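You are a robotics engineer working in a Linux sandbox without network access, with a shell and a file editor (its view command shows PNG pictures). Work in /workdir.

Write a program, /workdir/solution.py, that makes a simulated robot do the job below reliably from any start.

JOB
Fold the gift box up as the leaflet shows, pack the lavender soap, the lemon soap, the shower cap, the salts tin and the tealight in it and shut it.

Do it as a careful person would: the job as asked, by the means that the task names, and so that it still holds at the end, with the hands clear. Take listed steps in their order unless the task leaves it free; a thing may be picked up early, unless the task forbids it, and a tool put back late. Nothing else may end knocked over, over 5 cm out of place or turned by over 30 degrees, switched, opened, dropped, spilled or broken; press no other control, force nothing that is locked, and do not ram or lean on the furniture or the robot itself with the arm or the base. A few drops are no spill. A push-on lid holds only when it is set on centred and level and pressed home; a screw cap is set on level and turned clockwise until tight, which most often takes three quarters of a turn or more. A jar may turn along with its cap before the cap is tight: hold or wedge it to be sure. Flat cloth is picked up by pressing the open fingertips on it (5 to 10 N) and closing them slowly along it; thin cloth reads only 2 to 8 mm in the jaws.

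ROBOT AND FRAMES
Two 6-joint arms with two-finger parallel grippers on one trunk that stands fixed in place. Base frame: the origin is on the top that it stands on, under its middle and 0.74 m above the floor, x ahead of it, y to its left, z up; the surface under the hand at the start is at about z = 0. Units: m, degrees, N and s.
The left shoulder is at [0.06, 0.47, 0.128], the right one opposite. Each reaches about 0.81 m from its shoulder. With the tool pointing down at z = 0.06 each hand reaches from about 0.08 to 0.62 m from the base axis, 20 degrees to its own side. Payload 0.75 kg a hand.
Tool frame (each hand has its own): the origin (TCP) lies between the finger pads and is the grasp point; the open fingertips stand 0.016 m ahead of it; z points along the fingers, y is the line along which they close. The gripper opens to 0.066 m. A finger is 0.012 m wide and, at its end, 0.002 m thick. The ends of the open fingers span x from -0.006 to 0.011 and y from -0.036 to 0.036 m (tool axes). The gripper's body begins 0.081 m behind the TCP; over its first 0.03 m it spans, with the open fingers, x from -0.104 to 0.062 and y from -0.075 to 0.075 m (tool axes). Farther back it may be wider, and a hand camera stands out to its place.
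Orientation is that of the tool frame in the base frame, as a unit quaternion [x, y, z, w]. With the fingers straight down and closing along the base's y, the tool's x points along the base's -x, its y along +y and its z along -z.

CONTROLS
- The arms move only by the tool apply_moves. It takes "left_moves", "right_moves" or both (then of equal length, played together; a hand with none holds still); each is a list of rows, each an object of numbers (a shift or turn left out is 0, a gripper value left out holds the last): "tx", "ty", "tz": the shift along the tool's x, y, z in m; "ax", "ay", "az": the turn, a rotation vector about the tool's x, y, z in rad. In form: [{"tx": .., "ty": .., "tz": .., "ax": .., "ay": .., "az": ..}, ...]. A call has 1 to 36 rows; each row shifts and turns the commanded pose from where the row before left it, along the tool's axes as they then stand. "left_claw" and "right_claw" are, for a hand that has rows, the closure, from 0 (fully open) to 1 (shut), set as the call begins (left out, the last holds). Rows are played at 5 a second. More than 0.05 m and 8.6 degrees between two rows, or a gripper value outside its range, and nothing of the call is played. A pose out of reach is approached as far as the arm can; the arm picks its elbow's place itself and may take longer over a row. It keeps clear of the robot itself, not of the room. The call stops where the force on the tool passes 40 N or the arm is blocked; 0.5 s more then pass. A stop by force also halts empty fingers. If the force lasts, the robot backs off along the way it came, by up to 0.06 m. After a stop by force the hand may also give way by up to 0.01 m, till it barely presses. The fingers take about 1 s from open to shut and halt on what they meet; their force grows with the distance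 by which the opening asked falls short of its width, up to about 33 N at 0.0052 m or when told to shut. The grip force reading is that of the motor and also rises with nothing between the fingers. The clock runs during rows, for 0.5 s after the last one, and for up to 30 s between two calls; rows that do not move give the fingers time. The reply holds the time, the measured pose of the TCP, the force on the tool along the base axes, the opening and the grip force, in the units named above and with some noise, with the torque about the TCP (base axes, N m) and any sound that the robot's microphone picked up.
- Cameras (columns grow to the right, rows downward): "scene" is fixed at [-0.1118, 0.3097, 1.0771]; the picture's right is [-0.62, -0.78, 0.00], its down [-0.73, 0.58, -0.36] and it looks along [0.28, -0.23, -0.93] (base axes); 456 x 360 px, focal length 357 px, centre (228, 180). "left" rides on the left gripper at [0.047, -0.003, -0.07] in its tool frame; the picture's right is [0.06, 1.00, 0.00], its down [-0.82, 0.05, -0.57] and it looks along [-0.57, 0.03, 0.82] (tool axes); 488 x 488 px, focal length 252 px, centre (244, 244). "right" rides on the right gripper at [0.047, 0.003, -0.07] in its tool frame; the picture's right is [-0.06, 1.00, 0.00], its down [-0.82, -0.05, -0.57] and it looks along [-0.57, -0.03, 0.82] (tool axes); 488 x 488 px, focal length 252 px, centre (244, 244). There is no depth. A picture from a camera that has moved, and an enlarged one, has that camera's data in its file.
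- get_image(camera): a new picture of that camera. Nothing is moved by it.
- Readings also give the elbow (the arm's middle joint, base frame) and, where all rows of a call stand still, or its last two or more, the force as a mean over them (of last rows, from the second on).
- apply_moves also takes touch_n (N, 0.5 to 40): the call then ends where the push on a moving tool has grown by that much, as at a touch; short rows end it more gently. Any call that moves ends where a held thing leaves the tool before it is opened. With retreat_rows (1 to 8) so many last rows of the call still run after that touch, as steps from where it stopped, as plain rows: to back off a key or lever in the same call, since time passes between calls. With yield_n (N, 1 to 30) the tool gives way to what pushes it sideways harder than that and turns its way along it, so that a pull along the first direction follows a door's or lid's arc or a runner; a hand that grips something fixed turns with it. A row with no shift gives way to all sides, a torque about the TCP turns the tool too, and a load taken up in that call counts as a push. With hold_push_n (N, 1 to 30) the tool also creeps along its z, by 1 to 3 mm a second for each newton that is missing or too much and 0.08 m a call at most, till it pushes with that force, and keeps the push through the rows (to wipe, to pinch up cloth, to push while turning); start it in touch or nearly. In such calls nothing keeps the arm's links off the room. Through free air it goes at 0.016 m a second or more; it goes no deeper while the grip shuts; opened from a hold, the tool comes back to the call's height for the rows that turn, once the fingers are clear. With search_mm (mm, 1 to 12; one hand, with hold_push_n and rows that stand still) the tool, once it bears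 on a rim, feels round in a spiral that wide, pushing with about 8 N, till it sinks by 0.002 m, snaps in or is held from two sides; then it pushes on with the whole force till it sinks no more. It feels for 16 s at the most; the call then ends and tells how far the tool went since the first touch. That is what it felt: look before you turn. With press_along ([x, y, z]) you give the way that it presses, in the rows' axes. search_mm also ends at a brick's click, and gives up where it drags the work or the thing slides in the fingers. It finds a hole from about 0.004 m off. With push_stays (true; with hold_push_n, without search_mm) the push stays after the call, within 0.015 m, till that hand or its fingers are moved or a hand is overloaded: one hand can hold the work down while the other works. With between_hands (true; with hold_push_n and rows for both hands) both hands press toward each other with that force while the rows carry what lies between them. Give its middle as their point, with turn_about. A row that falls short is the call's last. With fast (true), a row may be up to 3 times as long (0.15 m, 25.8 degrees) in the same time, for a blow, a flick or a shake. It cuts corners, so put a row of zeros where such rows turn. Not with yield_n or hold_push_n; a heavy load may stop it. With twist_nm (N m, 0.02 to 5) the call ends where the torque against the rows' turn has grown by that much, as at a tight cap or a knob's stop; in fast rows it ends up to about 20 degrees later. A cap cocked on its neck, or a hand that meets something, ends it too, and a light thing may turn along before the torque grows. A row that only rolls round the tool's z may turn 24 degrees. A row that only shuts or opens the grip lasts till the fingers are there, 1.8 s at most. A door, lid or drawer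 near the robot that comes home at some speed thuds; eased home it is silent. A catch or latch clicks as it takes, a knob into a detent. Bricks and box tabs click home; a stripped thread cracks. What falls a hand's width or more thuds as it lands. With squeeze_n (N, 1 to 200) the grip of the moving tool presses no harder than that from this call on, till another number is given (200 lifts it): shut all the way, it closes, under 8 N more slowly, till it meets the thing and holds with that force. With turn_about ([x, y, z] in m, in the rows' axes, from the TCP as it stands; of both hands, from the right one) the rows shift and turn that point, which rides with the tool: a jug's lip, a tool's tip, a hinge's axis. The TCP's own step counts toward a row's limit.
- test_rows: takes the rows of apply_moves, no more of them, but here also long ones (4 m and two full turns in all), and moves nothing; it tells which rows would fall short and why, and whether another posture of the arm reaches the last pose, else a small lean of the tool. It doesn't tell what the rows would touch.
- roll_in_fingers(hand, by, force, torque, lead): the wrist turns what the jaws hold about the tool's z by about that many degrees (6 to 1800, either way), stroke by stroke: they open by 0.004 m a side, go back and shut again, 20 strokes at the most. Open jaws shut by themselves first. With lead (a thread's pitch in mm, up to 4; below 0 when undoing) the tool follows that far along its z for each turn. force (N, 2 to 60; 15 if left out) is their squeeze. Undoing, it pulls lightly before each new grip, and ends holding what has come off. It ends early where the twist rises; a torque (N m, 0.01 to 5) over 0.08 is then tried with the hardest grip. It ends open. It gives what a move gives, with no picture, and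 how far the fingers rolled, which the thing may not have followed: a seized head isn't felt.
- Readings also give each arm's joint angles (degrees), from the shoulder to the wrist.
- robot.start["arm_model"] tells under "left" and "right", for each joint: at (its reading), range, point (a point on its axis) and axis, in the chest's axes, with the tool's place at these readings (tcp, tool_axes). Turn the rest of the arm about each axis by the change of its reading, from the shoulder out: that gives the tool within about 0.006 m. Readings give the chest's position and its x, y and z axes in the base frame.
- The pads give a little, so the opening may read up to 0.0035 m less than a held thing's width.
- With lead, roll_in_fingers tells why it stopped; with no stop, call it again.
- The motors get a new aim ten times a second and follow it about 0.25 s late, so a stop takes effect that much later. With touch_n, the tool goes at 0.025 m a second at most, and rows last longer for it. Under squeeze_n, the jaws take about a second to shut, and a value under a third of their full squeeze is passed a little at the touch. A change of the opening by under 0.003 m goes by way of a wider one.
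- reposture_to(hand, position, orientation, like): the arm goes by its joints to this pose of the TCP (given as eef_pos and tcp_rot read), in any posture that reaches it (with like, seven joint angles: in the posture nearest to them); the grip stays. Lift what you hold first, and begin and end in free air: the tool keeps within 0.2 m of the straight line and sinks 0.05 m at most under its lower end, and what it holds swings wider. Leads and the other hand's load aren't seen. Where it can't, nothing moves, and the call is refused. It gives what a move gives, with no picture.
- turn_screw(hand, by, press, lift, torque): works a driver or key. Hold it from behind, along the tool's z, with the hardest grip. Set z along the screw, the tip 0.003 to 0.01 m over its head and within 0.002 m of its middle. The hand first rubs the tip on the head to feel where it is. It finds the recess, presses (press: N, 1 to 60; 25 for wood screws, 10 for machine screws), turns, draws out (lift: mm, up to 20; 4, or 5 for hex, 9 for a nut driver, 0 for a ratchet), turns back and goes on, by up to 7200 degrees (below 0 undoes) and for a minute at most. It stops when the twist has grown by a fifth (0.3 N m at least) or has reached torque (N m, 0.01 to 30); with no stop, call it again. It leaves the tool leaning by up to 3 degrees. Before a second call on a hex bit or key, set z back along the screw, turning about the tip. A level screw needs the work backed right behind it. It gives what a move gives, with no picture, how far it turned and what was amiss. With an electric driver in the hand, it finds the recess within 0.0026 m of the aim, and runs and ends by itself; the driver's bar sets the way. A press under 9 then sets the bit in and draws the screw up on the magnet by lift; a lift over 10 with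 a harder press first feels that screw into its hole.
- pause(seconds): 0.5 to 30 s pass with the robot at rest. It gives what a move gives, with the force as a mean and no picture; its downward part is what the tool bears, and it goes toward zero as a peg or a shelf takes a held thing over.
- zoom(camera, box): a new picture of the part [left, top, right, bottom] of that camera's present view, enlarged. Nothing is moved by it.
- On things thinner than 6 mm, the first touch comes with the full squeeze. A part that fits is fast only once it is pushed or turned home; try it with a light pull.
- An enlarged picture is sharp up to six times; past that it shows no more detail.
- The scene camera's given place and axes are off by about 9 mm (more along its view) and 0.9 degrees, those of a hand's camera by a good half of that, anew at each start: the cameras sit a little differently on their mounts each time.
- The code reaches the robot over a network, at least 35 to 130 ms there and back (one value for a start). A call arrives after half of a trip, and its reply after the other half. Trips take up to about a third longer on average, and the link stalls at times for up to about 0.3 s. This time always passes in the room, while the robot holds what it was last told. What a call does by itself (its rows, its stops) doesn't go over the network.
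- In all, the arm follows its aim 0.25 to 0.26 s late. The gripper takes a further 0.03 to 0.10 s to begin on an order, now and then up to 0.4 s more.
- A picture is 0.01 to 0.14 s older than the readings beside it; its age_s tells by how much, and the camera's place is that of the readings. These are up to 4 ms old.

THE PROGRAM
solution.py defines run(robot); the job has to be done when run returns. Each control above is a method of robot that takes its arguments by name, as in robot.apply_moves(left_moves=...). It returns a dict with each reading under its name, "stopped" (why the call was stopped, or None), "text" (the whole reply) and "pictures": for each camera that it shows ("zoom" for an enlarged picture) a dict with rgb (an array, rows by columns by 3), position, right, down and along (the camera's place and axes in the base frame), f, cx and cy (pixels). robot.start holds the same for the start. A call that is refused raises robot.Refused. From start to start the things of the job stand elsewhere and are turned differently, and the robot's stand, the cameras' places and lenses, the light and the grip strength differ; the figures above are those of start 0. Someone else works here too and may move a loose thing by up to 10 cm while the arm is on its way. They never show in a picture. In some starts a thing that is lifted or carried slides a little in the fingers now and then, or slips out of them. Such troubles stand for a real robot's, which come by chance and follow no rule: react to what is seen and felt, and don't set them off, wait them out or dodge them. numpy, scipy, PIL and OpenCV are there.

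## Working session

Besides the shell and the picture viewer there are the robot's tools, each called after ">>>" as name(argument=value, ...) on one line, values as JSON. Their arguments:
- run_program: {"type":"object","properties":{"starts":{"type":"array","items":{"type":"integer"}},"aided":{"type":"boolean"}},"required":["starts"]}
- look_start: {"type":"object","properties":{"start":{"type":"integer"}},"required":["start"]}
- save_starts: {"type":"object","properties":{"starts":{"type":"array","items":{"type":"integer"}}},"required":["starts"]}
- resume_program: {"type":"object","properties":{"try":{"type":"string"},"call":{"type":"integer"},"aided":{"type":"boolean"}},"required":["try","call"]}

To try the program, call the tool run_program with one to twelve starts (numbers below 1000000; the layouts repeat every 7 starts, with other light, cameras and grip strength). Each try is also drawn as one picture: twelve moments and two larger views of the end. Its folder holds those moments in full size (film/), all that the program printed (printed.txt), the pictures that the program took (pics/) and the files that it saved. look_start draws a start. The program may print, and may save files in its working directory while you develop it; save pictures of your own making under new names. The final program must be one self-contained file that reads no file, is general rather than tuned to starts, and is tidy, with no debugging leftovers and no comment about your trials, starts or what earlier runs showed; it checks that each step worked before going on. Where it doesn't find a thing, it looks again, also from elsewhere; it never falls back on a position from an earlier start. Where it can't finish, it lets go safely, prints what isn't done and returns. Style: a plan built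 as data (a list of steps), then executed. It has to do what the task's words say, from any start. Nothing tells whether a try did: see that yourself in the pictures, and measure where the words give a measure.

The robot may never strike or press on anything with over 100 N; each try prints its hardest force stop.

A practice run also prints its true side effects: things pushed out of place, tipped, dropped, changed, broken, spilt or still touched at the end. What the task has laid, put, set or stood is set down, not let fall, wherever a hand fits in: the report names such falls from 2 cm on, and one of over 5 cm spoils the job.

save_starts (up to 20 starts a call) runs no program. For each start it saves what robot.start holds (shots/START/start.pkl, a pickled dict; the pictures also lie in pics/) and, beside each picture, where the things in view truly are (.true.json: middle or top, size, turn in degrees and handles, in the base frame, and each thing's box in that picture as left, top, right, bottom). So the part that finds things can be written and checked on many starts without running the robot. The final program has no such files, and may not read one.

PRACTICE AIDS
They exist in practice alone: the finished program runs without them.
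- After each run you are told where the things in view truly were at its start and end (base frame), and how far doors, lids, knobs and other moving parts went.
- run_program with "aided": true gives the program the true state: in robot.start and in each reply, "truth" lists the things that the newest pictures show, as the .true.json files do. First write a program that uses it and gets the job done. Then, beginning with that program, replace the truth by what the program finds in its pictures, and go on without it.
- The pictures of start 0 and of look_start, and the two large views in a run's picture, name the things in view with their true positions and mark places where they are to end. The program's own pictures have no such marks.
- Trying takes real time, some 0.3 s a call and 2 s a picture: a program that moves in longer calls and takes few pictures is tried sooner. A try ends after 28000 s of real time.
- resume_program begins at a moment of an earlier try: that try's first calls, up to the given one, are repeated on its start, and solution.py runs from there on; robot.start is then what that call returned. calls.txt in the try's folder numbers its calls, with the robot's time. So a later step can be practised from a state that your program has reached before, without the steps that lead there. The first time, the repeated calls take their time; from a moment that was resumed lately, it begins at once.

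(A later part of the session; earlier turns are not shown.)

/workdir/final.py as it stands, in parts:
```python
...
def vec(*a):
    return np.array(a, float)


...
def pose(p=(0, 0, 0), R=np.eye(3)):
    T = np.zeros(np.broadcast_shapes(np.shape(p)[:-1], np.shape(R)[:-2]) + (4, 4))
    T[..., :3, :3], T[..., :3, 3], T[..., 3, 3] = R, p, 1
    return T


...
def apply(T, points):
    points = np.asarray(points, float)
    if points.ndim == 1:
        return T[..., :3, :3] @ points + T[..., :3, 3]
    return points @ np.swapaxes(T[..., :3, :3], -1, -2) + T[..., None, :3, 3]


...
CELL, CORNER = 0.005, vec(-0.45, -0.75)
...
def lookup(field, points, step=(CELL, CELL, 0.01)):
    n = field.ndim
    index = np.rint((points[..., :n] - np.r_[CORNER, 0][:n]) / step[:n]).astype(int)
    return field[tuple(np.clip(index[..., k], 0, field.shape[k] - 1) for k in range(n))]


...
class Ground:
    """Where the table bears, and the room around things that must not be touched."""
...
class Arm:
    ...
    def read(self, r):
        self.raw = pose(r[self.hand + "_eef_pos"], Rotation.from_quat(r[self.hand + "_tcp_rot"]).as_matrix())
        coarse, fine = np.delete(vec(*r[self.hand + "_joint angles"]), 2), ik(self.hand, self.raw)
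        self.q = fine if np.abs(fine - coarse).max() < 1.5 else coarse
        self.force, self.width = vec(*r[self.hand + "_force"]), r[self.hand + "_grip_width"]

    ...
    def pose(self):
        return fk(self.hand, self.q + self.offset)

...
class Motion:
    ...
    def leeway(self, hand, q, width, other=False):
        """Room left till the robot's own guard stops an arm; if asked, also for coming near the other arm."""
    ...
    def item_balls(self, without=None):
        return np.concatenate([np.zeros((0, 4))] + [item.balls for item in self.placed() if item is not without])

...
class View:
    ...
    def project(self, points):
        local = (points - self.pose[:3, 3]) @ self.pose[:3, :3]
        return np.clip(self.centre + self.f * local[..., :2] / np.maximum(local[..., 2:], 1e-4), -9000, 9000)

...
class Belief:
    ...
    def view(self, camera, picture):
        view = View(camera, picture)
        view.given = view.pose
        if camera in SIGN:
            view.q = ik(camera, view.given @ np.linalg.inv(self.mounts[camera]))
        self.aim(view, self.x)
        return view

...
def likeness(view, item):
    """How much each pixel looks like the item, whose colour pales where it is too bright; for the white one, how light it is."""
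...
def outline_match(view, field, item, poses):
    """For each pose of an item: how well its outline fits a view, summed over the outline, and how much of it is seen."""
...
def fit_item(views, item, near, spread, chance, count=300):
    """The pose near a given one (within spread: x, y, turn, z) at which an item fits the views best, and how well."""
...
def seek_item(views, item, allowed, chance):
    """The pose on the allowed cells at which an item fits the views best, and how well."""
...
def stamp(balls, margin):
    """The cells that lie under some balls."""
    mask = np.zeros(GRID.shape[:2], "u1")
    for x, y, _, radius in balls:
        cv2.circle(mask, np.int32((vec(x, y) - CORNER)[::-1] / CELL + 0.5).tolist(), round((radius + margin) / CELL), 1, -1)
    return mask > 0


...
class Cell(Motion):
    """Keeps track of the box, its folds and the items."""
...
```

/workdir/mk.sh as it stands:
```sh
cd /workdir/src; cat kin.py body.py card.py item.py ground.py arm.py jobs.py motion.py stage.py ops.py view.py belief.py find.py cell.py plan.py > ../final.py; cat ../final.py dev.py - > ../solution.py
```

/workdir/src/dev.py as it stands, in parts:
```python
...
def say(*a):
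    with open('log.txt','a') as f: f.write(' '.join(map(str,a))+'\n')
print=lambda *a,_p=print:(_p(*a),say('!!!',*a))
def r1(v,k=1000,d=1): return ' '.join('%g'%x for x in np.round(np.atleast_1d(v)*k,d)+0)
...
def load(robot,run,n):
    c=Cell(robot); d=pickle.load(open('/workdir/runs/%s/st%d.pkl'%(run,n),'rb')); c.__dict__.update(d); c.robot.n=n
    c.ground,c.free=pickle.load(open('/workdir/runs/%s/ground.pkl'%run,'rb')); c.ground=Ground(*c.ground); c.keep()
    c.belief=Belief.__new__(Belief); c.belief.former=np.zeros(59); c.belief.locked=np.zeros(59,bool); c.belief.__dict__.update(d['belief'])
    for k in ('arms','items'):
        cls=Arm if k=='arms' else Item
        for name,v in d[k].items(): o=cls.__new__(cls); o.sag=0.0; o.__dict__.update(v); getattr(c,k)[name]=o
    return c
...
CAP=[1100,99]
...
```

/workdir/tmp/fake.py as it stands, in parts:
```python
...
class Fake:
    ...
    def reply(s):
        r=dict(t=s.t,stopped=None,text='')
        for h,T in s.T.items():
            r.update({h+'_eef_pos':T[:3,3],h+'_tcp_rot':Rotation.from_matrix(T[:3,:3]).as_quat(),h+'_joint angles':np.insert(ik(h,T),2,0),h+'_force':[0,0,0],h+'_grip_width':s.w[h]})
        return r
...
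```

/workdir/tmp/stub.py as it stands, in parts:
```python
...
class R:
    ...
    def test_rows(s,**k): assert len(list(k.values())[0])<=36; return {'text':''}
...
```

>>> run_program(starts=[47,38,100,103,105,107], aided=true)

```text
start 47: the program ran to its end; ended at 56 s after 22 calls; force stops 0; side effects: none; picture: runs/091_start47/film.png
truly, at the start (base frame, m): gift box middle [0.124, 0.208, 0.002], turned 151.0 degrees; lavender soap middle [0.123, -0.231, 0.01], turned -55.0 degrees; gift box inside top [0.123, 0.206, 0.003], turned 151.0 degrees; lemon soap middle [0.263, -0.229, 0.01], turned -5.0 degrees; shower cap middle [0.236, -0.352, 0.009], turned 2.0 degrees; salts tin middle [0.196, -0.109, 0.01], turned -120.0 degrees; tealight middle [0.018, -0.215, 0.009], turned -128.0 degrees; socket cup middle [0.32, -0.11, 0.018], turned -98.0 degrees; gift box left back ear middle [0.179, 0.043, 0.002], turned to 0.0 degrees (shut 90.0, open 0.0); gift box left side middle [0.236, 0.146, 0.002], turned to 0.0 degrees (shut 90.0, open 0.0); gift box left lid wing middle [0.113, -0.055, 0.002], turned to 0.0 degrees (shut 90.0, open 0.0); leaflet middle [0.462, 0.185, 0.133], turned -82.0 degrees; gift box back wall middle [0.067, 0.104, 0.002], turned to -0.0 degrees (shut 90.0, open 0.0); gift box left front ear middle [0.293, 0.249, 0.002], turned to -0.0 degrees (shut 90.0, open 0.0); gift box lid middle [0.012, 0.005, 0.002], turned to 0.0 degrees (shut 90.0, open 0.0); gift box lid flap middle [-0.04, -0.09, 0.002], turned to 0.0 degrees (shut 90.0, open 0.0)
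truly, at the end (base frame, m): gift box middle [0.124, 0.208, 0.002], turned 151.0 degrees; lavender soap middle [0.123, -0.231, 0.01], turned -55.0 degrees; gift box inside top [0.123, 0.206, 0.003], turned 151.0 degrees; lemon soap middle [0.263, -0.229, 0.01], turned -5.0 degrees; shower cap middle [0.236, -0.352, 0.009], turned 2.0 degrees; salts tin middle [0.196, -0.109, 0.01], turned -120.0 degrees; tealight middle [0.018, -0.215, 0.009], turned -128.0 degrees; gift box inner wall middle [0.21, 0.363, 0.002], turned to -0.0 degrees (shut 90.0, open 0.0); gift box wall top middle [0.196, 0.337, 0.002], turned to -0.0 degrees (shut 90.0, open 0.0); gift box front wall middle [0.181, 0.311, 0.002], turned to -0.0 degrees (shut 90.0, open 0.0); gift box left front ear middle [0.293, 0.249, 0.002], turned to -0.0 degrees (shut 90.0, open 0.0); gift box right front ear middle [0.069, 0.373, 0.002], turned to -0.0 degrees (shut 90.0, open 0.0); leaflet middle [0.462, 0.185, 0.133], turned -82.0 degrees; gift box left side middle [0.236, 0.146, 0.002], turned to 0.0 degrees (shut 90.0, open 0.0); socket cup middle [0.32, -0.11, 0.018], turned -98.0 degrees; gift box right side middle [0.012, 0.27, 0.002], turned to 0.0 degrees (shut 90.0, open 0.0)
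truly, parts that move: gift box left back ear turns from 90 (shut) to 0 (open) degrees: 0 at the start, 0 to 0 on the way, 0 at the end; gift box left side turns from 90 (shut) to 0 (open) degrees: 0 at the start, 0 to 0 on the way, 0 at the end; gift box left lid wing turns from 90 (shut) to 0 (open) degrees: 0 at the start, 0 to 0 on the way, 0 at the end; gift box back wall turns from 90 (shut) to 0 (open) degrees: -0 at the start, -0 to -0 on the way, -0 at the end; gift box left front ear turns from 90 (shut) to 0 (open) degrees: -0 at the start, -0 to -0 on the way, -0 at the end; gift box lid turns from 90 (shut) to 0 (open) degrees: 0 at the start, 0 to 0 on the way, 0 at the end; gift box lid flap turns from 90 (shut) to 0 (open) degrees: 0 at the start, 0 to 0 on the way, 0 at the end; gift box inner wall turns from 90 (shut) to 0 (open) degrees: -0 at the start, -0 to -0 on the way, -0 at the end
DEV CAP

start 38: the program ran to its end; ended at 55 s after 22 calls; force stops 0; side effects: none; picture: runs/091_start38/film.png
truly, at the start (base frame, m): gift box middle [0.202, -0.157, 0.002], turned -30.0 degrees; lavender soap middle [0.125, 0.351, 0.01], turned 108.0 degrees; gift box inside top [0.203, -0.155, 0.003], turned -30.0 degrees; lemon soap middle [0.158, 0.256, 0.01], turned -164.0 degrees; shower cap middle [0.273, 0.477, 0.009], turned 134.0 degrees; salts tin middle [0.063, 0.103, 0.01], turned 71.0 degrees; tealight middle [0.318, 0.235, 0.009], turned 76.0 degrees; gift box lid middle [0.318, 0.043, 0.002], turned to 0.0 degrees (shut 90.0, open 0.0); gift box back wall middle [0.262, -0.055, 0.002], turned to -0.0 degrees (shut 90.0, open 0.0); gift box left lid wing middle [0.218, 0.105, 0.002], turned to 0.0 degrees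 (shut 90.0, open 0.0); gift box left back ear middle [0.151, 0.009, 0.002], turned to 0.0 degrees (shut 90.0, open 0.0); gift box right lid wing middle [0.422, -0.013, 0.002], turned to 0.0 degrees (shut 90.0, open 0.0); gift box lid flap middle [0.373, 0.137, 0.002], turned to 0.0 degrees (shut 90.0, open 0.0); gift box right back ear middle [0.372, -0.119, 0.002], turned to 0.0 degrees (shut 90.0, open 0.0); gift box left side middle [0.091, -0.092, 0.002], turned to 0.0 degrees (shut 90.0, open 0.0); gift box right side middle [0.313, -0.221, 0.002], turned to 0.0 degrees (shut 90.0, open 0.0)
truly, at the end (base frame, m): gift box middle [0.202, -0.157, 0.002], turned -30.0 degrees; lavender soap middle [0.125, 0.351, 0.01], turned 108.0 degrees; gift box inside top [0.203, -0.155, 0.003], turned -30.0 degrees; lemon soap middle [0.158, 0.256, 0.01], turned -164.0 degrees; shower cap middle [0.273, 0.477, 0.009], turned 134.0 degrees; salts tin middle [0.063, 0.103, 0.01], turned 71.0 degrees; tealight middle [0.318, 0.235, 0.009], turned 76.0 degrees; gift box right front ear middle [0.254, -0.323, 0.002], turned to -0.0 degrees (shut 90.0, open 0.0); gift box inner wall middle [0.113, -0.31, 0.002], turned to -0.0 degrees (shut 90.0, open 0.0); gift box right side middle [0.313, -0.221, 0.002], turned to 0.0 degrees (shut 90.0, open 0.0); gift box wall top middle [0.128, -0.285, 0.002], turned to -0.0 degrees (shut 90.0, open 0.0); gift box front wall middle [0.143, -0.259, 0.002], turned to -0.0 degrees (shut 90.0, open 0.0); gift box lid flap middle [0.373, 0.137, 0.002], turned to 0.0 degrees (shut 90.0, open 0.0)
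truly, parts that move: gift box lid turns from 90 (shut) to 0 (open) degrees: 0 at the start, 0 to 0 on the way, 0 at the end; gift box back wall turns from 90 (shut) to 0 (open) degrees: -0 at the start, -0 to -0 on the way, -0 at the end; gift box left lid wing turns from 90 (shut) to 0 (open) degrees: 0 at the start, 0 to 0 on the way, 0 at the end; gift box left back ear turns from 90 (shut) to 0 (open) degrees: 0 at the start, 0 to 0 on the way, 0 at the end; gift box right lid wing turns from 90 (shut) to 0 (open) degrees: 0 at the start, 0 to 0 on the way, 0 at the end; gift box lid flap turns from 90 (shut) to 0 (open) degrees: 0 at the start, 0 to 0 on the way, 0 at the end; gift box right back ear turns from 90 (shut) to 0 (open) degrees: 0 at the start, 0 to 0 on the way, 0 at the end; gift box left side turns from 90 (shut) to 0 (open) degrees: 0 at the start, 0 to 0 on the way, 0 at the end
DEV CAP

start 100: the program ran to its end; ended at 55 s after 21 calls; force stops 0; side effects: none; picture: runs/091_start100/film.png
truly, at the start (base frame, m): gift box middle [0.076, 0.246, 0.002], turned 147.0 degrees; lavender soap middle [0.069, -0.32, 0.01], turned -84.0 degrees; gift box inside top [0.075, 0.245, 0.003], turned 147.0 degrees; lemon soap middle [0.124, -0.169, 0.01], turned 20.0 degrees; shower cap middle [0.216, -0.44, 0.009], turned -2.0 degrees; salts tin middle [0.205, -0.09, 0.01], turned -101.0 degrees; tealight middle [0.041, -0.141, 0.009], turned -80.0 degrees; socket cup middle [0.32, -0.11, 0.018], turned -98.0 degrees; gift box left back ear middle [0.121, 0.078, 0.002], turned to 0.0 degrees (shut 90.0, open 0.0); gift box left side middle [0.184, 0.177, 0.002], turned to 0.0 degrees (shut 90.0, open 0.0); leaflet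 middle [0.457, 0.246, 0.133], turned -92.0 degrees; gift box left lid wing middle [0.049, -0.015, 0.002], turned to 0.0 degrees (shut 90.0, open 0.0); gift box left front ear middle [0.247, 0.276, 0.002], turned to -0.0 degrees (shut 90.0, open 0.0); gift box back wall middle [0.012, 0.147, 0.002], turned to -0.0 degrees (shut 90.0, open 0.0); gift box lid middle [-0.048, 0.051, 0.002], turned to -0.0 degrees (shut 90.0, open 0.0); gift box front wall middle [0.14, 0.346, 0.002], turned to -0.0 degrees (shut 90.0, open 0.0)
truly, at the end (base frame, m): gift box middle [0.076, 0.246, 0.002], turned 147.0 degrees; lavender soap middle [0.069, -0.32, 0.01], turned -84.0 degrees; gift box inside top [0.075, 0.245, 0.003], turned 147.0 degrees; lemon soap middle [0.124, -0.169, 0.01], turned 20.0 degrees; shower cap middle [0.216, -0.44, 0.009], turned -2.0 degrees; salts tin middle [0.205, -0.09, 0.01], turned -101.0 degrees; tealight middle [0.041, -0.141, 0.009], turned -80.0 degrees; gift box inner wall middle [0.172, 0.396, 0.002], turned to -0.0 degrees (shut 90.0, open 0.0); gift box wall top middle [0.156, 0.371, 0.002], turned to -0.0 degrees (shut 90.0, open 0.0); leaflet middle [0.457, 0.246, 0.133], turned -92.0 degrees; gift box left front ear middle [0.247, 0.276, 0.002], turned to -0.0 degrees (shut 90.0, open 0.0); gift box front wall middle [0.14, 0.346, 0.002], turned to -0.0 degrees (shut 90.0, open 0.0); gift box left side middle [0.184, 0.177, 0.002], turned to 0.0 degrees (shut 90.0, open 0.0); socket cup middle [0.32, -0.11, 0.018], turned -98.0 degrees
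truly, parts that move: gift box left back ear turns from 90 (shut) to 0 (open) degrees: 0 at the start, 0 to 0 on the way, 0 at the end; gift box left side turns from 90 (shut) to 0 (open) degrees: 0 at the start, 0 to 0 on the way, 0 at the end; gift box left lid wing turns from 90 (shut) to 0 (open) degrees: 0 at the start, 0 to 0 on the way, 0 at the end; gift box left front ear turns from 90 (shut) to 0 (open) degrees: -0 at the start, -0 to -0 on the way, -0 at the end; gift box back wall turns from 90 (shut) to 0 (open) degrees: -0 at the start, -0 to -0 on the way, -0 at the end; gift box lid turns from 90 (shut) to 0 (open) degrees: -0 at the start, -0 to -0 on the way, -0 at the end; gift box front wall turns from 90 (shut) to 0 (open) degrees: -0 at the start, -0 to -0 on the way, -0 at the end; gift box inner wall turns from 90 (shut) to 0 (open) degrees: -0 at the start, -0 to -0 on the way, -0 at the end
DEV CAP

start 103: the program ran to its end; ended at 53 s after 21 calls; force stops 0; side effects: none; picture: runs/091_start103/film.png
truly, at the start (base frame, m): gift box middle [0.124, 0.208, 0.002], turned 151.0 degrees; lavender soap middle [0.123, -0.231, 0.01], turned -55.0 degrees; gift box inside top [0.123, 0.206, 0.003], turned 151.0 degrees; lemon soap middle [0.263, -0.229, 0.01], turned -5.0 degrees; shower cap middle [0.236, -0.352, 0.009], turned 2.0 degrees; salts tin middle [0.196, -0.109, 0.01], turned -120.0 degrees; tealight middle [0.018, -0.215, 0.009], turned -128.0 degrees; gift box inner wall middle [0.21, 0.363, 0.002], turned to -0.0 degrees (shut 90.0, open 0.0); gift box wall top middle [0.196, 0.337, 0.002], turned to -0.0 degrees (shut 90.0, open 0.0); leaflet middle [0.462, 0.185, 0.133], turned -82.0 degrees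; gift box left front ear middle [0.293, 0.249, 0.002], turned to -0.0 degrees (shut 90.0, open 0.0); gift box front wall middle [0.181, 0.311, 0.002], turned to -0.0 degrees (shut 90.0, open 0.0); gift box right front ear middle [0.069, 0.373, 0.002], turned to -0.0 degrees (shut 90.0, open 0.0); gift box left side middle [0.236, 0.146, 0.002], turned to 0.0 degrees (shut 90.0, open 0.0); socket cup middle [0.32, -0.11, 0.018], turned -98.0 degrees
truly, at the end (base frame, m): gift box middle [0.124, 0.208, 0.002], turned 151.0 degrees; lavender soap middle [0.123, -0.231, 0.01], turned -55.0 degrees; gift box inside top [0.123, 0.206, 0.003], turned 151.0 degrees; lemon soap middle [0.263, -0.229, 0.01], turned -5.0 degrees; shower cap middle [0.236, -0.352, 0.009], turned 2.0 degrees; salts tin middle [0.196, -0.109, 0.01], turned -120.0 degrees; tealight middle [0.018, -0.215, 0.009], turned -128.0 degrees; gift box inner wall middle [0.21, 0.363, 0.002], turned to -0.0 degrees (shut 90.0, open 0.0); gift box wall top middle [0.196, 0.337, 0.002], turned to -0.0 degrees (shut 90.0, open 0.0); gift box front wall middle [0.181, 0.311, 0.002], turned to -0.0 degrees (shut 90.0, open 0.0); gift box left front ear middle [0.293, 0.249, 0.002], turned to -0.0 degrees (shut 90.0, open 0.0); gift box right front ear middle [0.069, 0.373, 0.002], turned to -0.0 degrees (shut 90.0, open 0.0); leaflet middle [0.462, 0.185, 0.133], turned -82.0 degrees; gift box left side middle [0.236, 0.146, 0.002], turned to 0.0 degrees (shut 90.0, open 0.0); socket cup middle [0.32, -0.11, 0.018], turned -98.0 degrees; gift box right side middle [0.012, 0.27, 0.002], turned to 0.0 degrees (shut 90.0, open 0.0)
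truly, parts that move: gift box inner wall turns from 90 (shut) to 0 (open) degrees: -0 at the start, -0 to -0 on the way, -0 at the end; gift box wall top turns from 90 (shut) to 0 (open) degrees: -0 at the start, -0 to -0 on the way, -0 at the end; gift box left front ear turns from 90 (shut) to 0 (open) degrees: -0 at the start, -0 to -0 on the way, -0 at the end; gift box front wall turns from 90 (shut) to 0 (open) degrees: -0 at the start, -0 to -0 on the way, -0 at the end; gift box right front ear turns from 90 (shut) to 0 (open) degrees: -0 at the start, -0 to -0 on the way, -0 at the end; gift box left side turns from 90 (shut) to 0 (open) degrees: 0 at the start, 0 to 0 on the way, 0 at the end; gift box left back ear turns from 90 (shut) to 0 (open) degrees: 0 at the start, 0 to 0 on the way, 0 at the end; gift box right side turns from 90 (shut) to 0 (open) degrees: 0 at the start, 0 to 0 on the way, 0 at the end
DEV CAP

start 105: the program ran to its end; ended at 54 s after 22 calls; force stops 0; side effects: none; picture: runs/091_start105/film.png
truly, at the start (base frame, m): gift box middle [0.054, 0.174, 0.002], turned 177.0 degrees; lavender soap middle [-0.007, -0.293, 0.01], turned -89.0 degrees; gift box inside top [0.054, 0.172, 0.003], turned 177.0 degrees; lemon soap middle [0.235, -0.161, 0.01], turned 27.0 degrees; shower cap middle [0.214, -0.365, 0.009], turned -2.0 degrees; salts tin middle [0.139, -0.264, 0.01], turned -96.0 degrees; tealight middle [0.06, -0.262, 0.009], turned -76.0 degrees; socket cup middle [0.32, -0.11, 0.018], turned -98.0 degrees; gift box left back ear middle [0.176, 0.05, 0.002], turned to 0.0 degrees (shut 90.0, open 0.0); gift box left lid wing middle [0.161, -0.066, 0.002], turned to 0.0 degrees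 (shut 90.0, open 0.0); gift box left side middle [0.182, 0.168, 0.002], turned to 0.0 degrees (shut 90.0, open 0.0); leaflet middle [0.428, 0.255, 0.133], turned -89.0 degrees; gift box back wall middle [0.048, 0.055, 0.002], turned to -0.0 degrees (shut 90.0, open 0.0); gift box lid middle [0.043, -0.057, 0.002], turned to 0.0 degrees (shut 90.0, open 0.0); gift box lid flap middle [0.038, -0.166, 0.002], turned to 0.0 degrees (shut 90.0, open 0.0); gift box left front ear middle [0.187, 0.285, 0.002], turned to -0.0 degrees (shut 90.0, open 0.0)
truly, at the end (base frame, m): gift box middle [0.054, 0.174, 0.002], turned 177.0 degrees; lavender soap middle [-0.007, -0.293, 0.01], turned -89.0 degrees; gift box inside top [0.054, 0.172, 0.003], turned 177.0 degrees; lemon soap middle [0.235, -0.161, 0.01], turned 27.0 degrees; shower cap middle [0.214, -0.365, 0.009], turned -2.0 degrees; salts tin middle [0.139, -0.264, 0.01], turned -96.0 degrees; tealight middle [0.06, -0.262, 0.009], turned -76.0 degrees; leaflet middle [0.428, 0.255, 0.133], turned -89.0 degrees; gift box left front ear middle [0.187, 0.285, 0.002], turned to -0.0 degrees (shut 90.0, open 0.0); gift box inner wall middle [0.062, 0.351, 0.002], turned to -0.0 degrees (shut 90.0, open 0.0); gift box wall top middle [0.061, 0.322, 0.002], turned to -0.0 degrees (shut 90.0, open 0.0); gift box front wall middle [0.059, 0.292, 0.002], turned to -0.0 degrees (shut 90.0, open 0.0); gift box left side middle [0.182, 0.168, 0.002], turned to 0.0 degrees (shut 90.0, open 0.0); socket cup middle [0.32, -0.11, 0.018], turned -98.0 degrees
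truly, parts that move: gift box left back ear turns from 90 (shut) to 0 (open) degrees: 0 at the start, 0 to 0 on the way, 0 at the end; gift box left lid wing turns from 90 (shut) to 0 (open) degrees: 0 at the start, 0 to 0 on the way, 0 at the end; gift box left side turns from 90 (shut) to 0 (open) degrees: 0 at the start, 0 to 0 on the way, 0 at the end; gift box back wall turns from 90 (shut) to 0 (open) degrees: -0 at the start, -0 to -0 on the way, -0 at the end; gift box lid turns from 90 (shut) to 0 (open) degrees: 0 at the start, 0 to 0 on the way, 0 at the end; gift box lid flap turns from 90 (shut) to 0 (open) degrees: 0 at the start, 0 to 0 on the way, 0 at the end; gift box left front ear turns from 90 (shut) to 0 (open) degrees: -0 at the start, -0 to -0 on the way, -0 at the end; gift box front wall turns from 90 (shut) to 0 (open) degrees: -0 at the start, -0 to -0 on the way, -0 at the end
DEV CAP

start 107: the program ran to its end; ended at 53 s after 21 calls; force stops 0; side effects: none; picture: runs/091_start107/film.png
truly, at the start (base frame, m): gift box middle [0.076, 0.246, 0.002], turned 147.0 degrees; lavender soap middle [0.069, -0.32, 0.01], turned -84.0 degrees; gift box inside top [0.075, 0.245, 0.003], turned 147.0 degrees; lemon soap middle [0.124, -0.169, 0.01], turned 20.0 degrees; shower cap middle [0.216, -0.44, 0.009], turned -2.0 degrees; salts tin middle [0.205, -0.09, 0.01], turned -101.0 degrees; tealight middle [0.041, -0.141, 0.009], turned -80.0 degrees; leaflet middle [0.457, 0.246, 0.133], turned -92.0 degrees; gift box inner wall middle [0.172, 0.396, 0.002], turned to -0.0 degrees (shut 90.0, open 0.0); gift box left front ear middle [0.247, 0.276, 0.002], turned to -0.0 degrees (shut 90.0, open 0.0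); gift box wall top middle [0.156, 0.371, 0.002], turned to -0.0 degrees (shut 90.0, open 0.0); gift box front wall middle [0.14, 0.346, 0.002], turned to -0.0 degrees (shut 90.0, open 0.0); socket cup middle [0.32, -0.11, 0.018], turned -98.0 degrees; gift box left side middle [0.184, 0.177, 0.002], turned to 0.0 degrees (shut 90.0, open 0.0)
truly, at the end (base frame, m): gift box middle [0.076, 0.246, 0.002], turned 147.0 degrees; lavender soap middle [0.069, -0.32, 0.01], turned -84.0 degrees; gift box inside top [0.075, 0.245, 0.003], turned 147.0 degrees; lemon soap middle [0.124, -0.169, 0.01], turned 20.0 degrees; shower cap middle [0.216, -0.44, 0.009], turned -2.0 degrees; salts tin middle [0.205, -0.09, 0.01], turned -101.0 degrees; tealight middle [0.041, -0.141, 0.009], turned -80.0 degrees; gift box inner wall middle [0.172, 0.396, 0.002], turned to -0.0 degrees (shut 90.0, open 0.0); gift box wall top middle [0.156, 0.371, 0.002], turned to -0.0 degrees (shut 90.0, open 0.0); leaflet middle [0.457, 0.246, 0.133], turned -92.0 degrees; gift box left front ear middle [0.247, 0.276, 0.002], turned to -0.0 degrees (shut 90.0, open 0.0); gift box front wall middle [0.14, 0.346, 0.002], turned to -0.0 degrees (shut 90.0, open 0.0); gift box left side middle [0.184, 0.177, 0.002], turned to 0.0 degrees (shut 90.0, open 0.0); socket cup middle [0.32, -0.11, 0.018], turned -98.0 degrees
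truly, parts that move: gift box inner wall turns from 90 (shut) to 0 (open) degrees: -0 at the start, -0 to -0 on the way, -0 at the end; gift box left front ear turns from 90 (shut) to 0 (open) degrees: -0 at the start, -0 to -0 on the way, -0 at the end; gift box wall top turns from 90 (shut) to 0 (open) degrees: -0 at the start, -0 to -0 on the way, -0 at the end; gift box front wall turns from 90 (shut) to 0 (open) degrees: -0 at the start, -0 to -0 on the way, -0 at the end; gift box left side turns from 90 (shut) to 0 (open) degrees: 0 at the start, 0 to 0 on the way, 0 at the end; gift box left back ear turns from 90 (shut) to 0 (open) degrees: 0 at the start, 0 to 0 on the way, 0 at the end; gift box back wall turns from 90 (shut) to 0 (open) degrees: -0 at the start, -0 to -0 on the way, -0 at the end; gift box right side turns from 90 (shut) to 0 (open) degrees: 0 at the start, 0 to 0 on the way, 0 at the end
DEV CAP
```

```bash
cd /workdir; grep SURVEY runs/091_*/log.txt
```

```text
runs/091_start100/log.txt:SURVEY 21 cpu10 box 75 248 148 e(-1 2 1.1) sho(8 2 0 0) lav(6 1 0 1) lem(6 3 0 1) sal(3 4 0 0) tea(5 2 0 0)
runs/091_start103/log.txt:SURVEY 21 cpu10 box 124 207 151 e(0 -1 0.2) sho(1 1 0 -0) lav(1 1 0 -0) lem(1 1 0 -1) sal(0 0 0 0) tea(1 1 0 0)
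runs/091_start105/log.txt:SURVEY 22 cpu11 box 57 172 178 e(3 -2 0.8) sho(7 0 0 -0) lav(7 -1 0 1) lem(8 1 0 1) sal(7 0 0 0) tea(7 0 0 0)
runs/091_start107/log.txt:SURVEY 21 cpu10 box 77 249 148 e(1 3 1.0) sho(7 5 0 1) lav(6 4 0 -0) lem(6 4 0 1) sal(4 5 0 0) tea(5 3 0 0)
runs/091_start38/log.txt:SURVEY 22 cpu12 box 205 -157 -31 e(3 0 -0.6) sho(6 0 0 -1) lav(5 2 0 -0) lem(5 1 0 -1) sal(4 1 0 0) tea(6 -1 0 0)
runs/091_start47/log.txt:SURVEY 22 cpu11 box 126 206 151 e(2 -2 0.0) sho(2 -2 0 -1) lav(2 -2 0 0) lem(2 -1 0 -1) sal(2 -1 0 0) tea?
```

```bash
cd /workdir && cat > tmp/sv.py <<'EOF'
# offline survey from recorded pictures
import os; os.environ['OMP_NUM_THREADS']=os.environ['OPENBLAS_NUM_THREADS']='1'
import sys,pickle,glob,re; sys.path.insert(0,'/workdir')
import final as F
from final import *
def rec_view(c,run,n):
    D='/workdir/runs/'+run; cam,pic,truth=pickle.load(open(f'{D}/pic{n}.pkl','rb')); v=c.belief.view(cam,pic); v.screens,v.width=pickle.load(open(f'{D}/scr{n}.pkl','rb')); v.truth=truth; v.n=n; v.raw=pic['rgb']; return v
def nums(run): return sorted(int(re.findall(r'scr(\d+)',f)[0]) for f in glob.glob(f'/workdir/runs/{run}/scr*.pkl'))
def cell(run):
    class R: start=pickle.load(open(f'/workdir/runs/{run}/start.pkl','rb')); Refused=Exception
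    return Cell(R)
def survey(run):
    c=cell(run); ns=nums(run)[:11]; c.views=[rec_view(c,run,n) for n in ns[-1:]+ns[:-1]]
    c.look_round=lambda swing=0:list(c.views); c.survey(); c.truth={}
    for v in c.views: c.truth.update(v.truth)
    return c
def state(run,n):
    c=cell(run); d=pickle.load(open('/workdir/runs/%s/st%d.pkl'%(run,n),'rb'))
    c.box,c.angles=d['box'],d['angles']; c.belief.__dict__.update(d['belief'])
    for k in ('arms','items'):
        for name,v in d[k].items(): getattr(c,k)[name].__dict__.update(v)
    m,c.free=pickle.load(open('/workdir/runs/%s/ground.pkl'%run,'rb')); c.ground=Ground(*m); c.maps=m
    return c
EOF
cat > tmp/r1.py <<'EOF'
from sv import *
ims=[]
for run in sys.argv[1:]:
    c=survey(run); it=c.items['tealight']; t=vec(*c.truth['tealight']['centre'])*(1,1,0)
    print(run,'free',lookup(c.free,t),'found',it.pose is not None, 'fit at truth %.2f'%fit_item(c.views,it,pose(t),(0.012,0.012,90,0),c.chance,120)[1])
    T,q=fit_item(c.views,it,pose(t),(0.012,0.012,90,0),c.chance,120)
    print('  per view',[(v.n,v.camera[0],'%.2f/%.2f'%tuple(np.ravel(outline_match(v,likeness(v,it),it,T[None])))) for v in c.views])
    T,q=seek_item(c.views,it,c.free&~stamp(c.item_balls(it),0),c.chance); print('  seek',T[:2,3],q)
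    (tb,H),free=pickle.load(open('/workdir/runs/%s/ground.pkl'%run,'rb'))
    im=np.zeros(tb.shape+(3,),'u1'); im[tb]=90; im[free]=(60,120,60); im[H>=0]=np.c_[0*H[H>=0],0*H[H>=0],np.clip(120+H[H>=0]*600,0,255)]
    p=np.rint((t[:2]-CORNER)/CELL).astype(int); cv2.circle(im,(int(p[1]),int(p[0])),4,(255,255,255),1)
    ims.append(cv2.resize(np.ascontiguousarray(im[::-1,::-1]),None,fx=2,fy=2,interpolation=0))
cv2.imwrite('/workdir/tmp/a.png',np.hstack(ims))
EOF
cd tmp && python3 r1.py 091_start47 091_start103
```

```text
091_start47 free True found False fit at truth 0.45
  per view [(22, 's', '0.31/1.00'), (3, 'l', '0.30/0.67'), (5, 'r', '0.66/1.00'), (6, 's', '0.30/1.00'), (8, 'l', '0.44/1.00'), (10, 'r', '0.36/1.00'), (12, 'l', '0.00/0.00'), (14, 'r', '0.00/0.00'), (15, 's', '0.30/1.00'), (17, 'l', '0.00/0.00'), (19, 'r', '0.75/1.00')]
  seek [ 0.02095865 -0.21524581] 0.4465006218510124
091_start103 free True found True fit at truth 0.65
  per view [(21, 's', '0.86/1.00'), (2, 'l', '0.45/1.00'), (4, 'r', '0.62/1.00'), (5, 's', '0.85/1.00'), (7, 'l', '0.30/1.00'), (9, 'r', '0.73/1.00'), (11, 'l', '0.00/0.00'), (13, 'r', '-0.00/0.06'), (14, 's', '0.86/1.00'), (16, 'l', '0.00/0.00'), (18, 'r', '0.57/1.00')]
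  seek [ 0.01932825 -0.21440037] 0.6510353894769374
```

View /workdir/tmp/a.png

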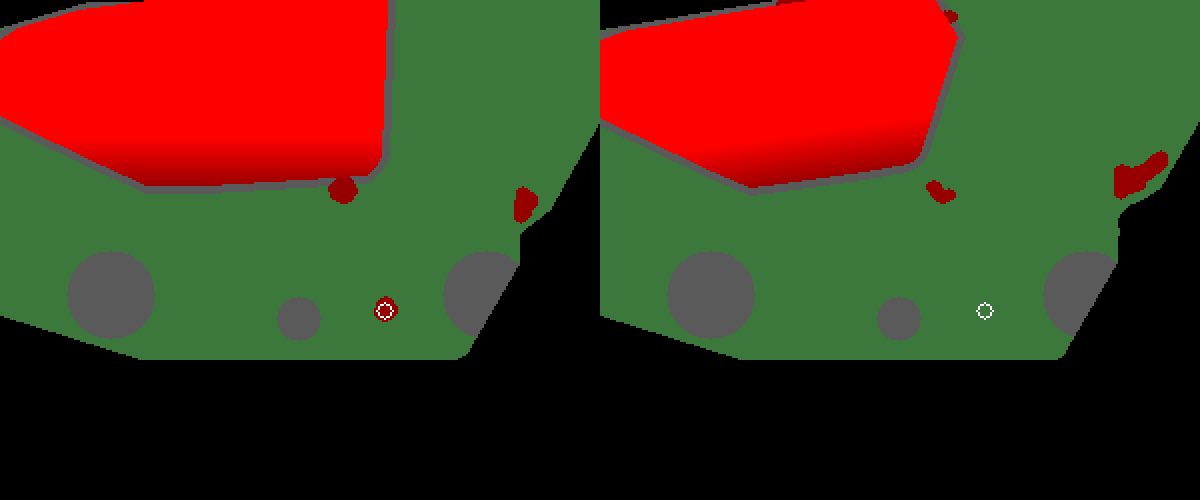

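```bash
cd /workdir && cat > tmp/r2.py <<'EOF'
from sv import *
rows=[]
for run in sys.argv[1:]:
    c=survey(run); it=c.items['tealight']; t=vec(*c.truth['tealight']['centre'])*(1,1,0)
    T,q=fit_item(c.views,it,pose(t),(0.012,0.012,90,0),c.chance,120); row=[]
    for v in c.views:
        a,s=np.ravel(outline_match(v,likeness(v,it),it,T[None]))
        if s<.3 or v.n in (5,6,14,15) and v.camera=='scene': continue
        T1,q1=fit_item([v],it,T,(0.008,0.008,0,0),c.chance,120)
        uv=v.project(apply(T,it.rim+it.size[2]*Z)); m=uv.mean(0); R=np.ptp(uv,axis=0).max()*1.2; k=100/R
        M=np.array([[k,0,100-k*(m[0]-.5)],[0,k,100-k*(m[1]-.5)]]); im=cv2.warpAffine(v.raw[...,::-1].copy(),M,(200,200),flags=cv2.INTER_NEAREST)
        for p in uv: cv2.circle(im,np.int32(100+k*(p-m)).tolist(),1,(0,0,255),-1)
        cv2.putText(im,'%d%s %.2f own %.2f'%(v.n,v.camera[0],a/s,q1),(2,12),0,.45,(255,0,255),1); row.append(im)
    rows.append(np.hstack((row+[0*row[0]]*7)[:7])); print(run,'%.2f'%q)
cv2.imwrite('/workdir/tmp/a.png',np.vstack(rows))
EOF
cd tmp && python3 r2.py 091_start47 091_start103 091_start100 091_start105 091_start107 091_start38
```

```text
091_start47 0.45
091_start103 0.65
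091_start100 0.78
091_start105 0.82
091_start107 0.80
091_start38 0.87
```

View /workdir/tmp/a.png

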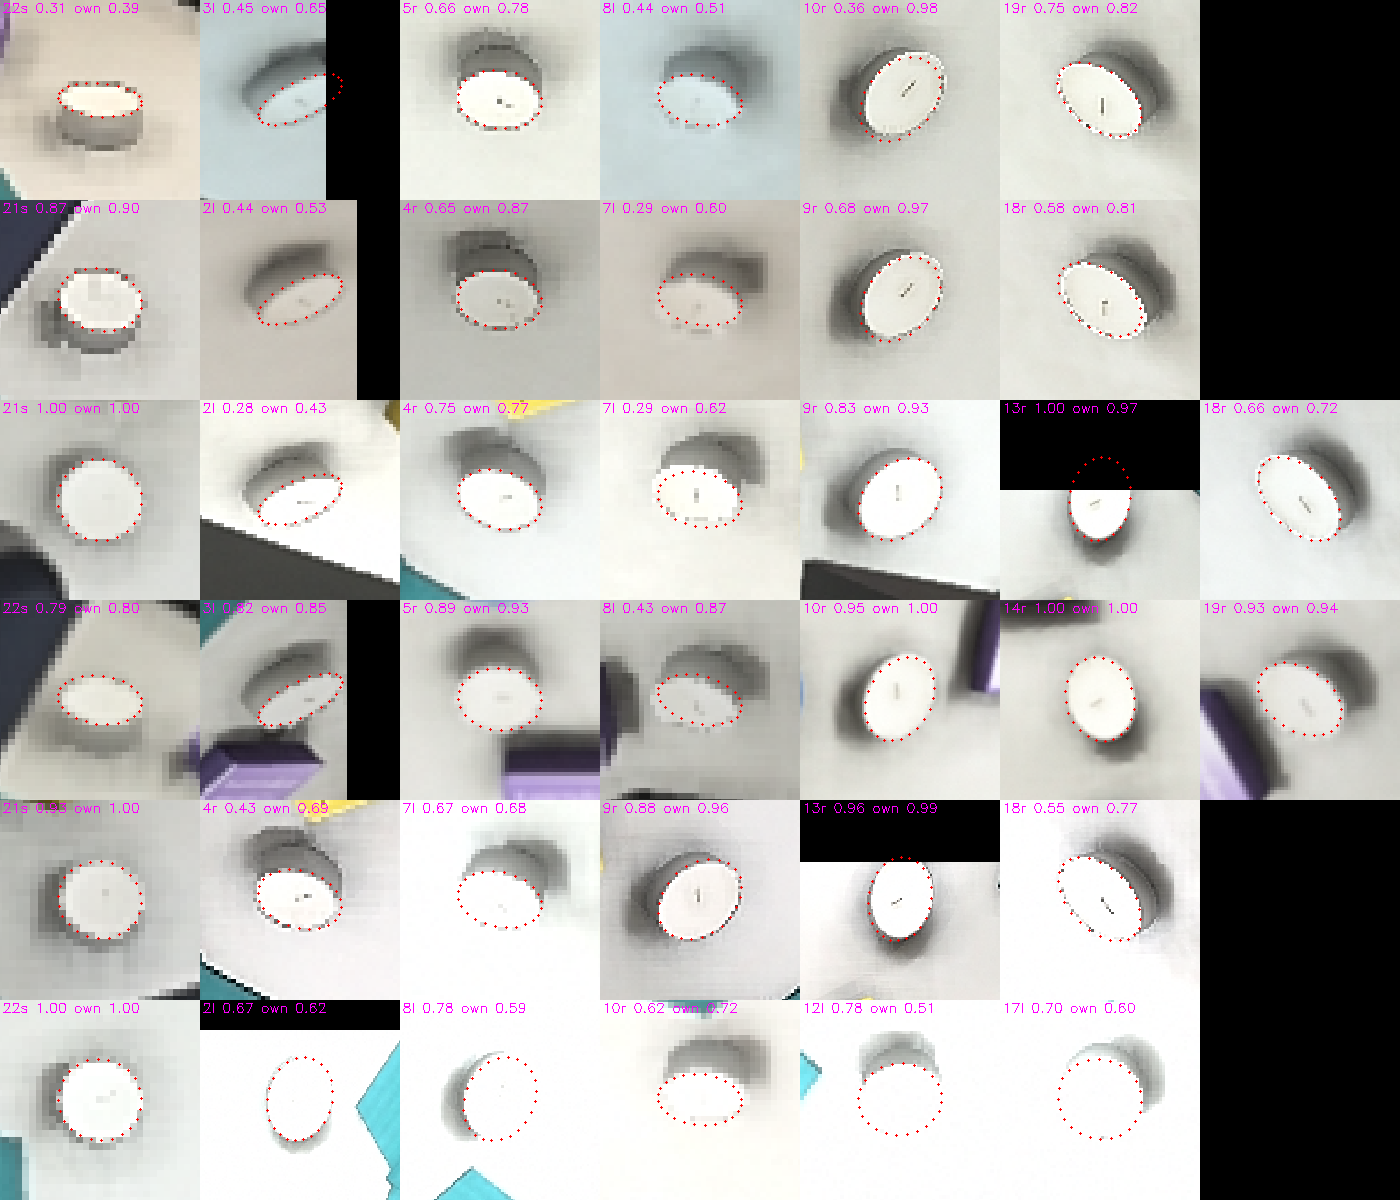

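```bash
cd /workdir && sh mk.sh <<'EOF'
CAP[:]=[760,5]
_play=Cell.play
def play(s,paths,*a,**k):
    try: _play(s,paths,*a,**k)
    except Short:
        say('SHORT',s.reply['text'][:700].replace('\n',' | '))
        for h in paths:
            A=s.arms[h]; say('   q',h,r1(A.q,1),'tcp',r1(A.raw[:3,3]),'leeway',r1(s.leeway(h,A.q+A.offset,A.width,True)))
            if open('log.txt').read().count('SHORT')==3:
                for d in [Z,X,-X,Y,-Y,Z+X,Z-X,Z+Y,Z-Y]:
                    v=A.raw[:3,:3].T@d*0.03
                    say('   test',d,s.robot.test_rows(**{h+'_moves':[dict(tx=v[0],ty=v[1],tz=v[2])]})['text'][:300].replace('\n',' | '))
        raise
Cell.play=play
EOF
python3 -c "import solution"
```

```text
(no output)
```

>>> run_program(starts=[51,38], aided=true)

```text
start 51: the program ran to its end; ended at 1436 s after 707 calls; force stops 2, the hardest at 42 N; side effects: none; picture: runs/092_start51/film.png
truly, at the start (base frame, m): gift box middle [0.076, 0.246, 0.002], turned 147.0 degrees; lavender soap middle [0.069, -0.32, 0.01], turned -84.0 degrees; gift box inside top [0.075, 0.245, 0.003], turned 147.0 degrees; lemon soap middle [0.124, -0.169, 0.01], turned 20.0 degrees; shower cap middle [0.216, -0.44, 0.009], turned -2.0 degrees; salts tin middle [0.205, -0.09, 0.01], turned -101.0 degrees; tealight middle [0.041, -0.141, 0.009], turned -80.0 degrees; leaflet middle [0.457, 0.246, 0.133], turned -92.0 degrees; gift box inner wall middle [0.172, 0.396, 0.002], turned to -0.0 degrees (shut 90.0, open 0.0); gift box left front ear middle [0.247, 0.276, 0.002], turned to -0.0 degrees (shut 90.0, open 0.0); gift box wall top middle [0.156, 0.371, 0.002], turned to -0.0 degrees (shut 90.0, open 0.0); gift box front wall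 middle [0.14, 0.346, 0.002], turned to -0.0 degrees (shut 90.0, open 0.0); gift box left side middle [0.184, 0.177, 0.002], turned to 0.0 degrees (shut 90.0, open 0.0); socket cup middle [0.32, -0.11, 0.018], turned -98.0 degrees
truly, at the end (base frame, m): leaflet middle [0.457, 0.246, 0.133], turned -92.0 degrees; gift box wall top middle [0.18, 0.169, 0.055], turned to 82.0 degrees (shut 90.0, open 0.0); gift box front wall middle [0.18, 0.173, 0.028], turned to 89.5 degrees (shut 90.0, open 0.0); gift box inner wall middle [0.18, 0.166, 0.029], turned to 97.1 degrees (shut 90.0, open 0.0); gift box lid flap middle [0.18, 0.161, 0.026], turned to 85.4 degrees (shut 90.0, open 0.0)
truly, parts that move: gift box inner wall turns from 90 (shut) to 0 (open) degrees: -0 at the start, -0 to 100.4 on the way, 97.1 at the end; gift box left front ear turns from 90 (shut) to 0 (open) degrees: -0 at the start, -29.5 to 152.9 on the way, 89.6 at the end; gift box wall top turns from 90 (shut) to 0 (open) degrees: -0 at the start, -0 to 97.6 on the way, 82 at the end; gift box front wall turns from 90 (shut) to 0 (open) degrees: -0 at the start, -0 to 90.5 on the way, 89.5 at the end; gift box left side turns from 90 (shut) to 0 (open) degrees: 0 at the start, 0 to 147.3 on the way, 89.7 at the end; gift box left back ear turns from 90 (shut) to 0 (open) degrees: 0 at the start, -29.4 to 163.6 on the way, 96.8 at the end; gift box back wall turns from 90 (shut) to 0 (open) degrees: -0 at the start, -0.2 to 91.2 on the way, 87.8 at the end; gift box right side turns from 90 (shut) to 0 (open) degrees: 0 at the start, 0 to 148.4 on the way, 89.7 at the end
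fold both sides up: stopped in row 8 (right hand): the held thing left the tool; the commanded pose is now the measured one
raise the back wall and shut the lid: stopped in row 3 (right hand): the force on the tool passed its limit at 42 N (the readings are from after the stop); the commanded pose is now the measured one
raise the back wall and shut the lid: stopped in row 3 (right hand): the force on the tool passed its limit at 42 N (the readings are from after the stop); the commanded pose is now the measured one
The box is folded, packed and shut.

start 38: the program ran to its end; ended at 1234 s after 607 calls; force stops 0; side effects: none; picture: runs/092_start38/film.png
truly, at the start (base frame, m): gift box middle [0.202, -0.157, 0.002], turned -30.0 degrees; lavender soap middle [0.125, 0.351, 0.01], turned 108.0 degrees; gift box inside top [0.203, -0.155, 0.003], turned -30.0 degrees; lemon soap middle [0.158, 0.256, 0.01], turned -164.0 degrees; shower cap middle [0.273, 0.477, 0.009], turned 134.0 degrees; salts tin middle [0.063, 0.103, 0.01], turned 71.0 degrees; tealight middle [0.318, 0.235, 0.009], turned 76.0 degrees; gift box lid middle [0.318, 0.043, 0.002], turned to 0.0 degrees (shut 90.0, open 0.0); gift box back wall middle [0.262, -0.055, 0.002], turned to -0.0 degrees (shut 90.0, open 0.0); gift box left lid wing middle [0.218, 0.105, 0.002], turned to 0.0 degrees (shut 90.0, open 0.0); gift box left back ear middle [0.151, 0.009, 0.002], turned to 0.0 degrees (shut 90.0, open 0.0); gift box right lid wing middle [0.422, -0.013, 0.002], turned to 0.0 degrees (shut 90.0, open 0.0); gift box lid flap middle [0.373, 0.137, 0.002], turned to 0.0 degrees (shut 90.0, open 0.0); gift box right back ear middle [0.372, -0.119, 0.002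], turned to 0.0 degrees (shut 90.0, open 0.0); gift box left side middle [0.091, -0.092, 0.002], turned to 0.0 degrees (shut 90.0, open 0.0); gift box right side middle [0.313, -0.221, 0.002], turned to 0.0 degrees (shut 90.0, open 0.0)
truly, at the end (base frame, m): gift box wall top middle [0.181, -0.137, 0.055], turned to 80.5 degrees (shut 90.0, open 0.0); gift box inner wall middle [0.181, -0.133, 0.03], turned to 98.6 degrees (shut 90.0, open 0.0)
truly, parts that move: gift box lid turns from 90 (shut) to 0 (open) degrees: 0 at the start, -2.8 to 93.4 on the way, 93.4 at the end; gift box back wall turns from 90 (shut) to 0 (open) degrees: -0 at the start, -0.6 to 90.5 on the way, 87.7 at the end; gift box left lid wing turns from 90 (shut) to 0 (open) degrees: 0 at the start, 0 to 164.4 on the way, 96.2 at the end; gift box left back ear turns from 90 (shut) to 0 (open) degrees: 0 at the start, -59.7 to 163.3 on the way, 89.5 at the end; gift box right lid wing turns from 90 (shut) to 0 (open) degrees: 0 at the start, 0 to 157.2 on the way, 88.1 at the end; gift box lid flap turns from 90 (shut) to 0 (open) degrees: 0 at the start, 0 to 117.9 on the way, 86.4 at the end; gift box right back ear turns from 90 (shut) to 0 (open) degrees: 0 at the start, -56.6 to 162.5 on the way, 89.5 at the end; gift box left side turns from 90 (shut) to 0 (open) degrees: 0 at the start, 0 to 155.1 on the way, 89.9 at the end
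The box is folded, packed and shut.
```

```bash
cd /workdir; n=$(grep -n -m1 SHORT runs/092_start51/log.txt | cut -d: -f1); sed -n "$((n-22)),$((n+32))p" runs/092_start51/log.txt | cut -c1-420
```

```text
sed: invalid option -- '2'
Usage: sed [OPTION]... {script-only-if-no-other-script} [input-file]...

  -n, --quiet, --silent
                 suppress automatic printing of pattern space
      --debug
                 annotate program execution
  -e script, --expression=script
                 add the script to the commands to be executed
  -f script-file, --file=script-file
                 add the contents of script-file to the commands to be executed
  --follow-symlinks
                 follow symlinks when processing in place
  -i[SUFFIX], --in-place[=SUFFIX]
                 edit files in place (makes backup if SUFFIX supplied)
  -l N, --line-length=N
                 specify the desired line-wrap length for the 'l' command
  --posix
                 disable all GNU extensions.
  -E, -r, --regexp-extended
                 use extended regular expressions in the script
                 (for portability use POSIX -E).
  -s, --separate
                 consider files as separate rather than as a single,
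                 continuous long stream.
      --sandbox
                 operate in sandbox mode (disable e/r/w commands).
  -u, --unbuffered
                 load minimal amounts of data from the input files and flush
                 the output buffers more often
  -z, --null-data
                 separate lines by NUL characters
      --help     display this help and exit
      --version  output version information and exit

If no -e, --expression, -f, or --file option is given, then the first
non-option argument is taken as the sed script to interpret.  All
remaining arguments are names of input files; if no input files are
specified, then the standard input is read.

GNU sed home page: <https://www.gnu.org/software/sed/>.
General help using GNU software: <https://www.gnu.org/gethelp/>.
```

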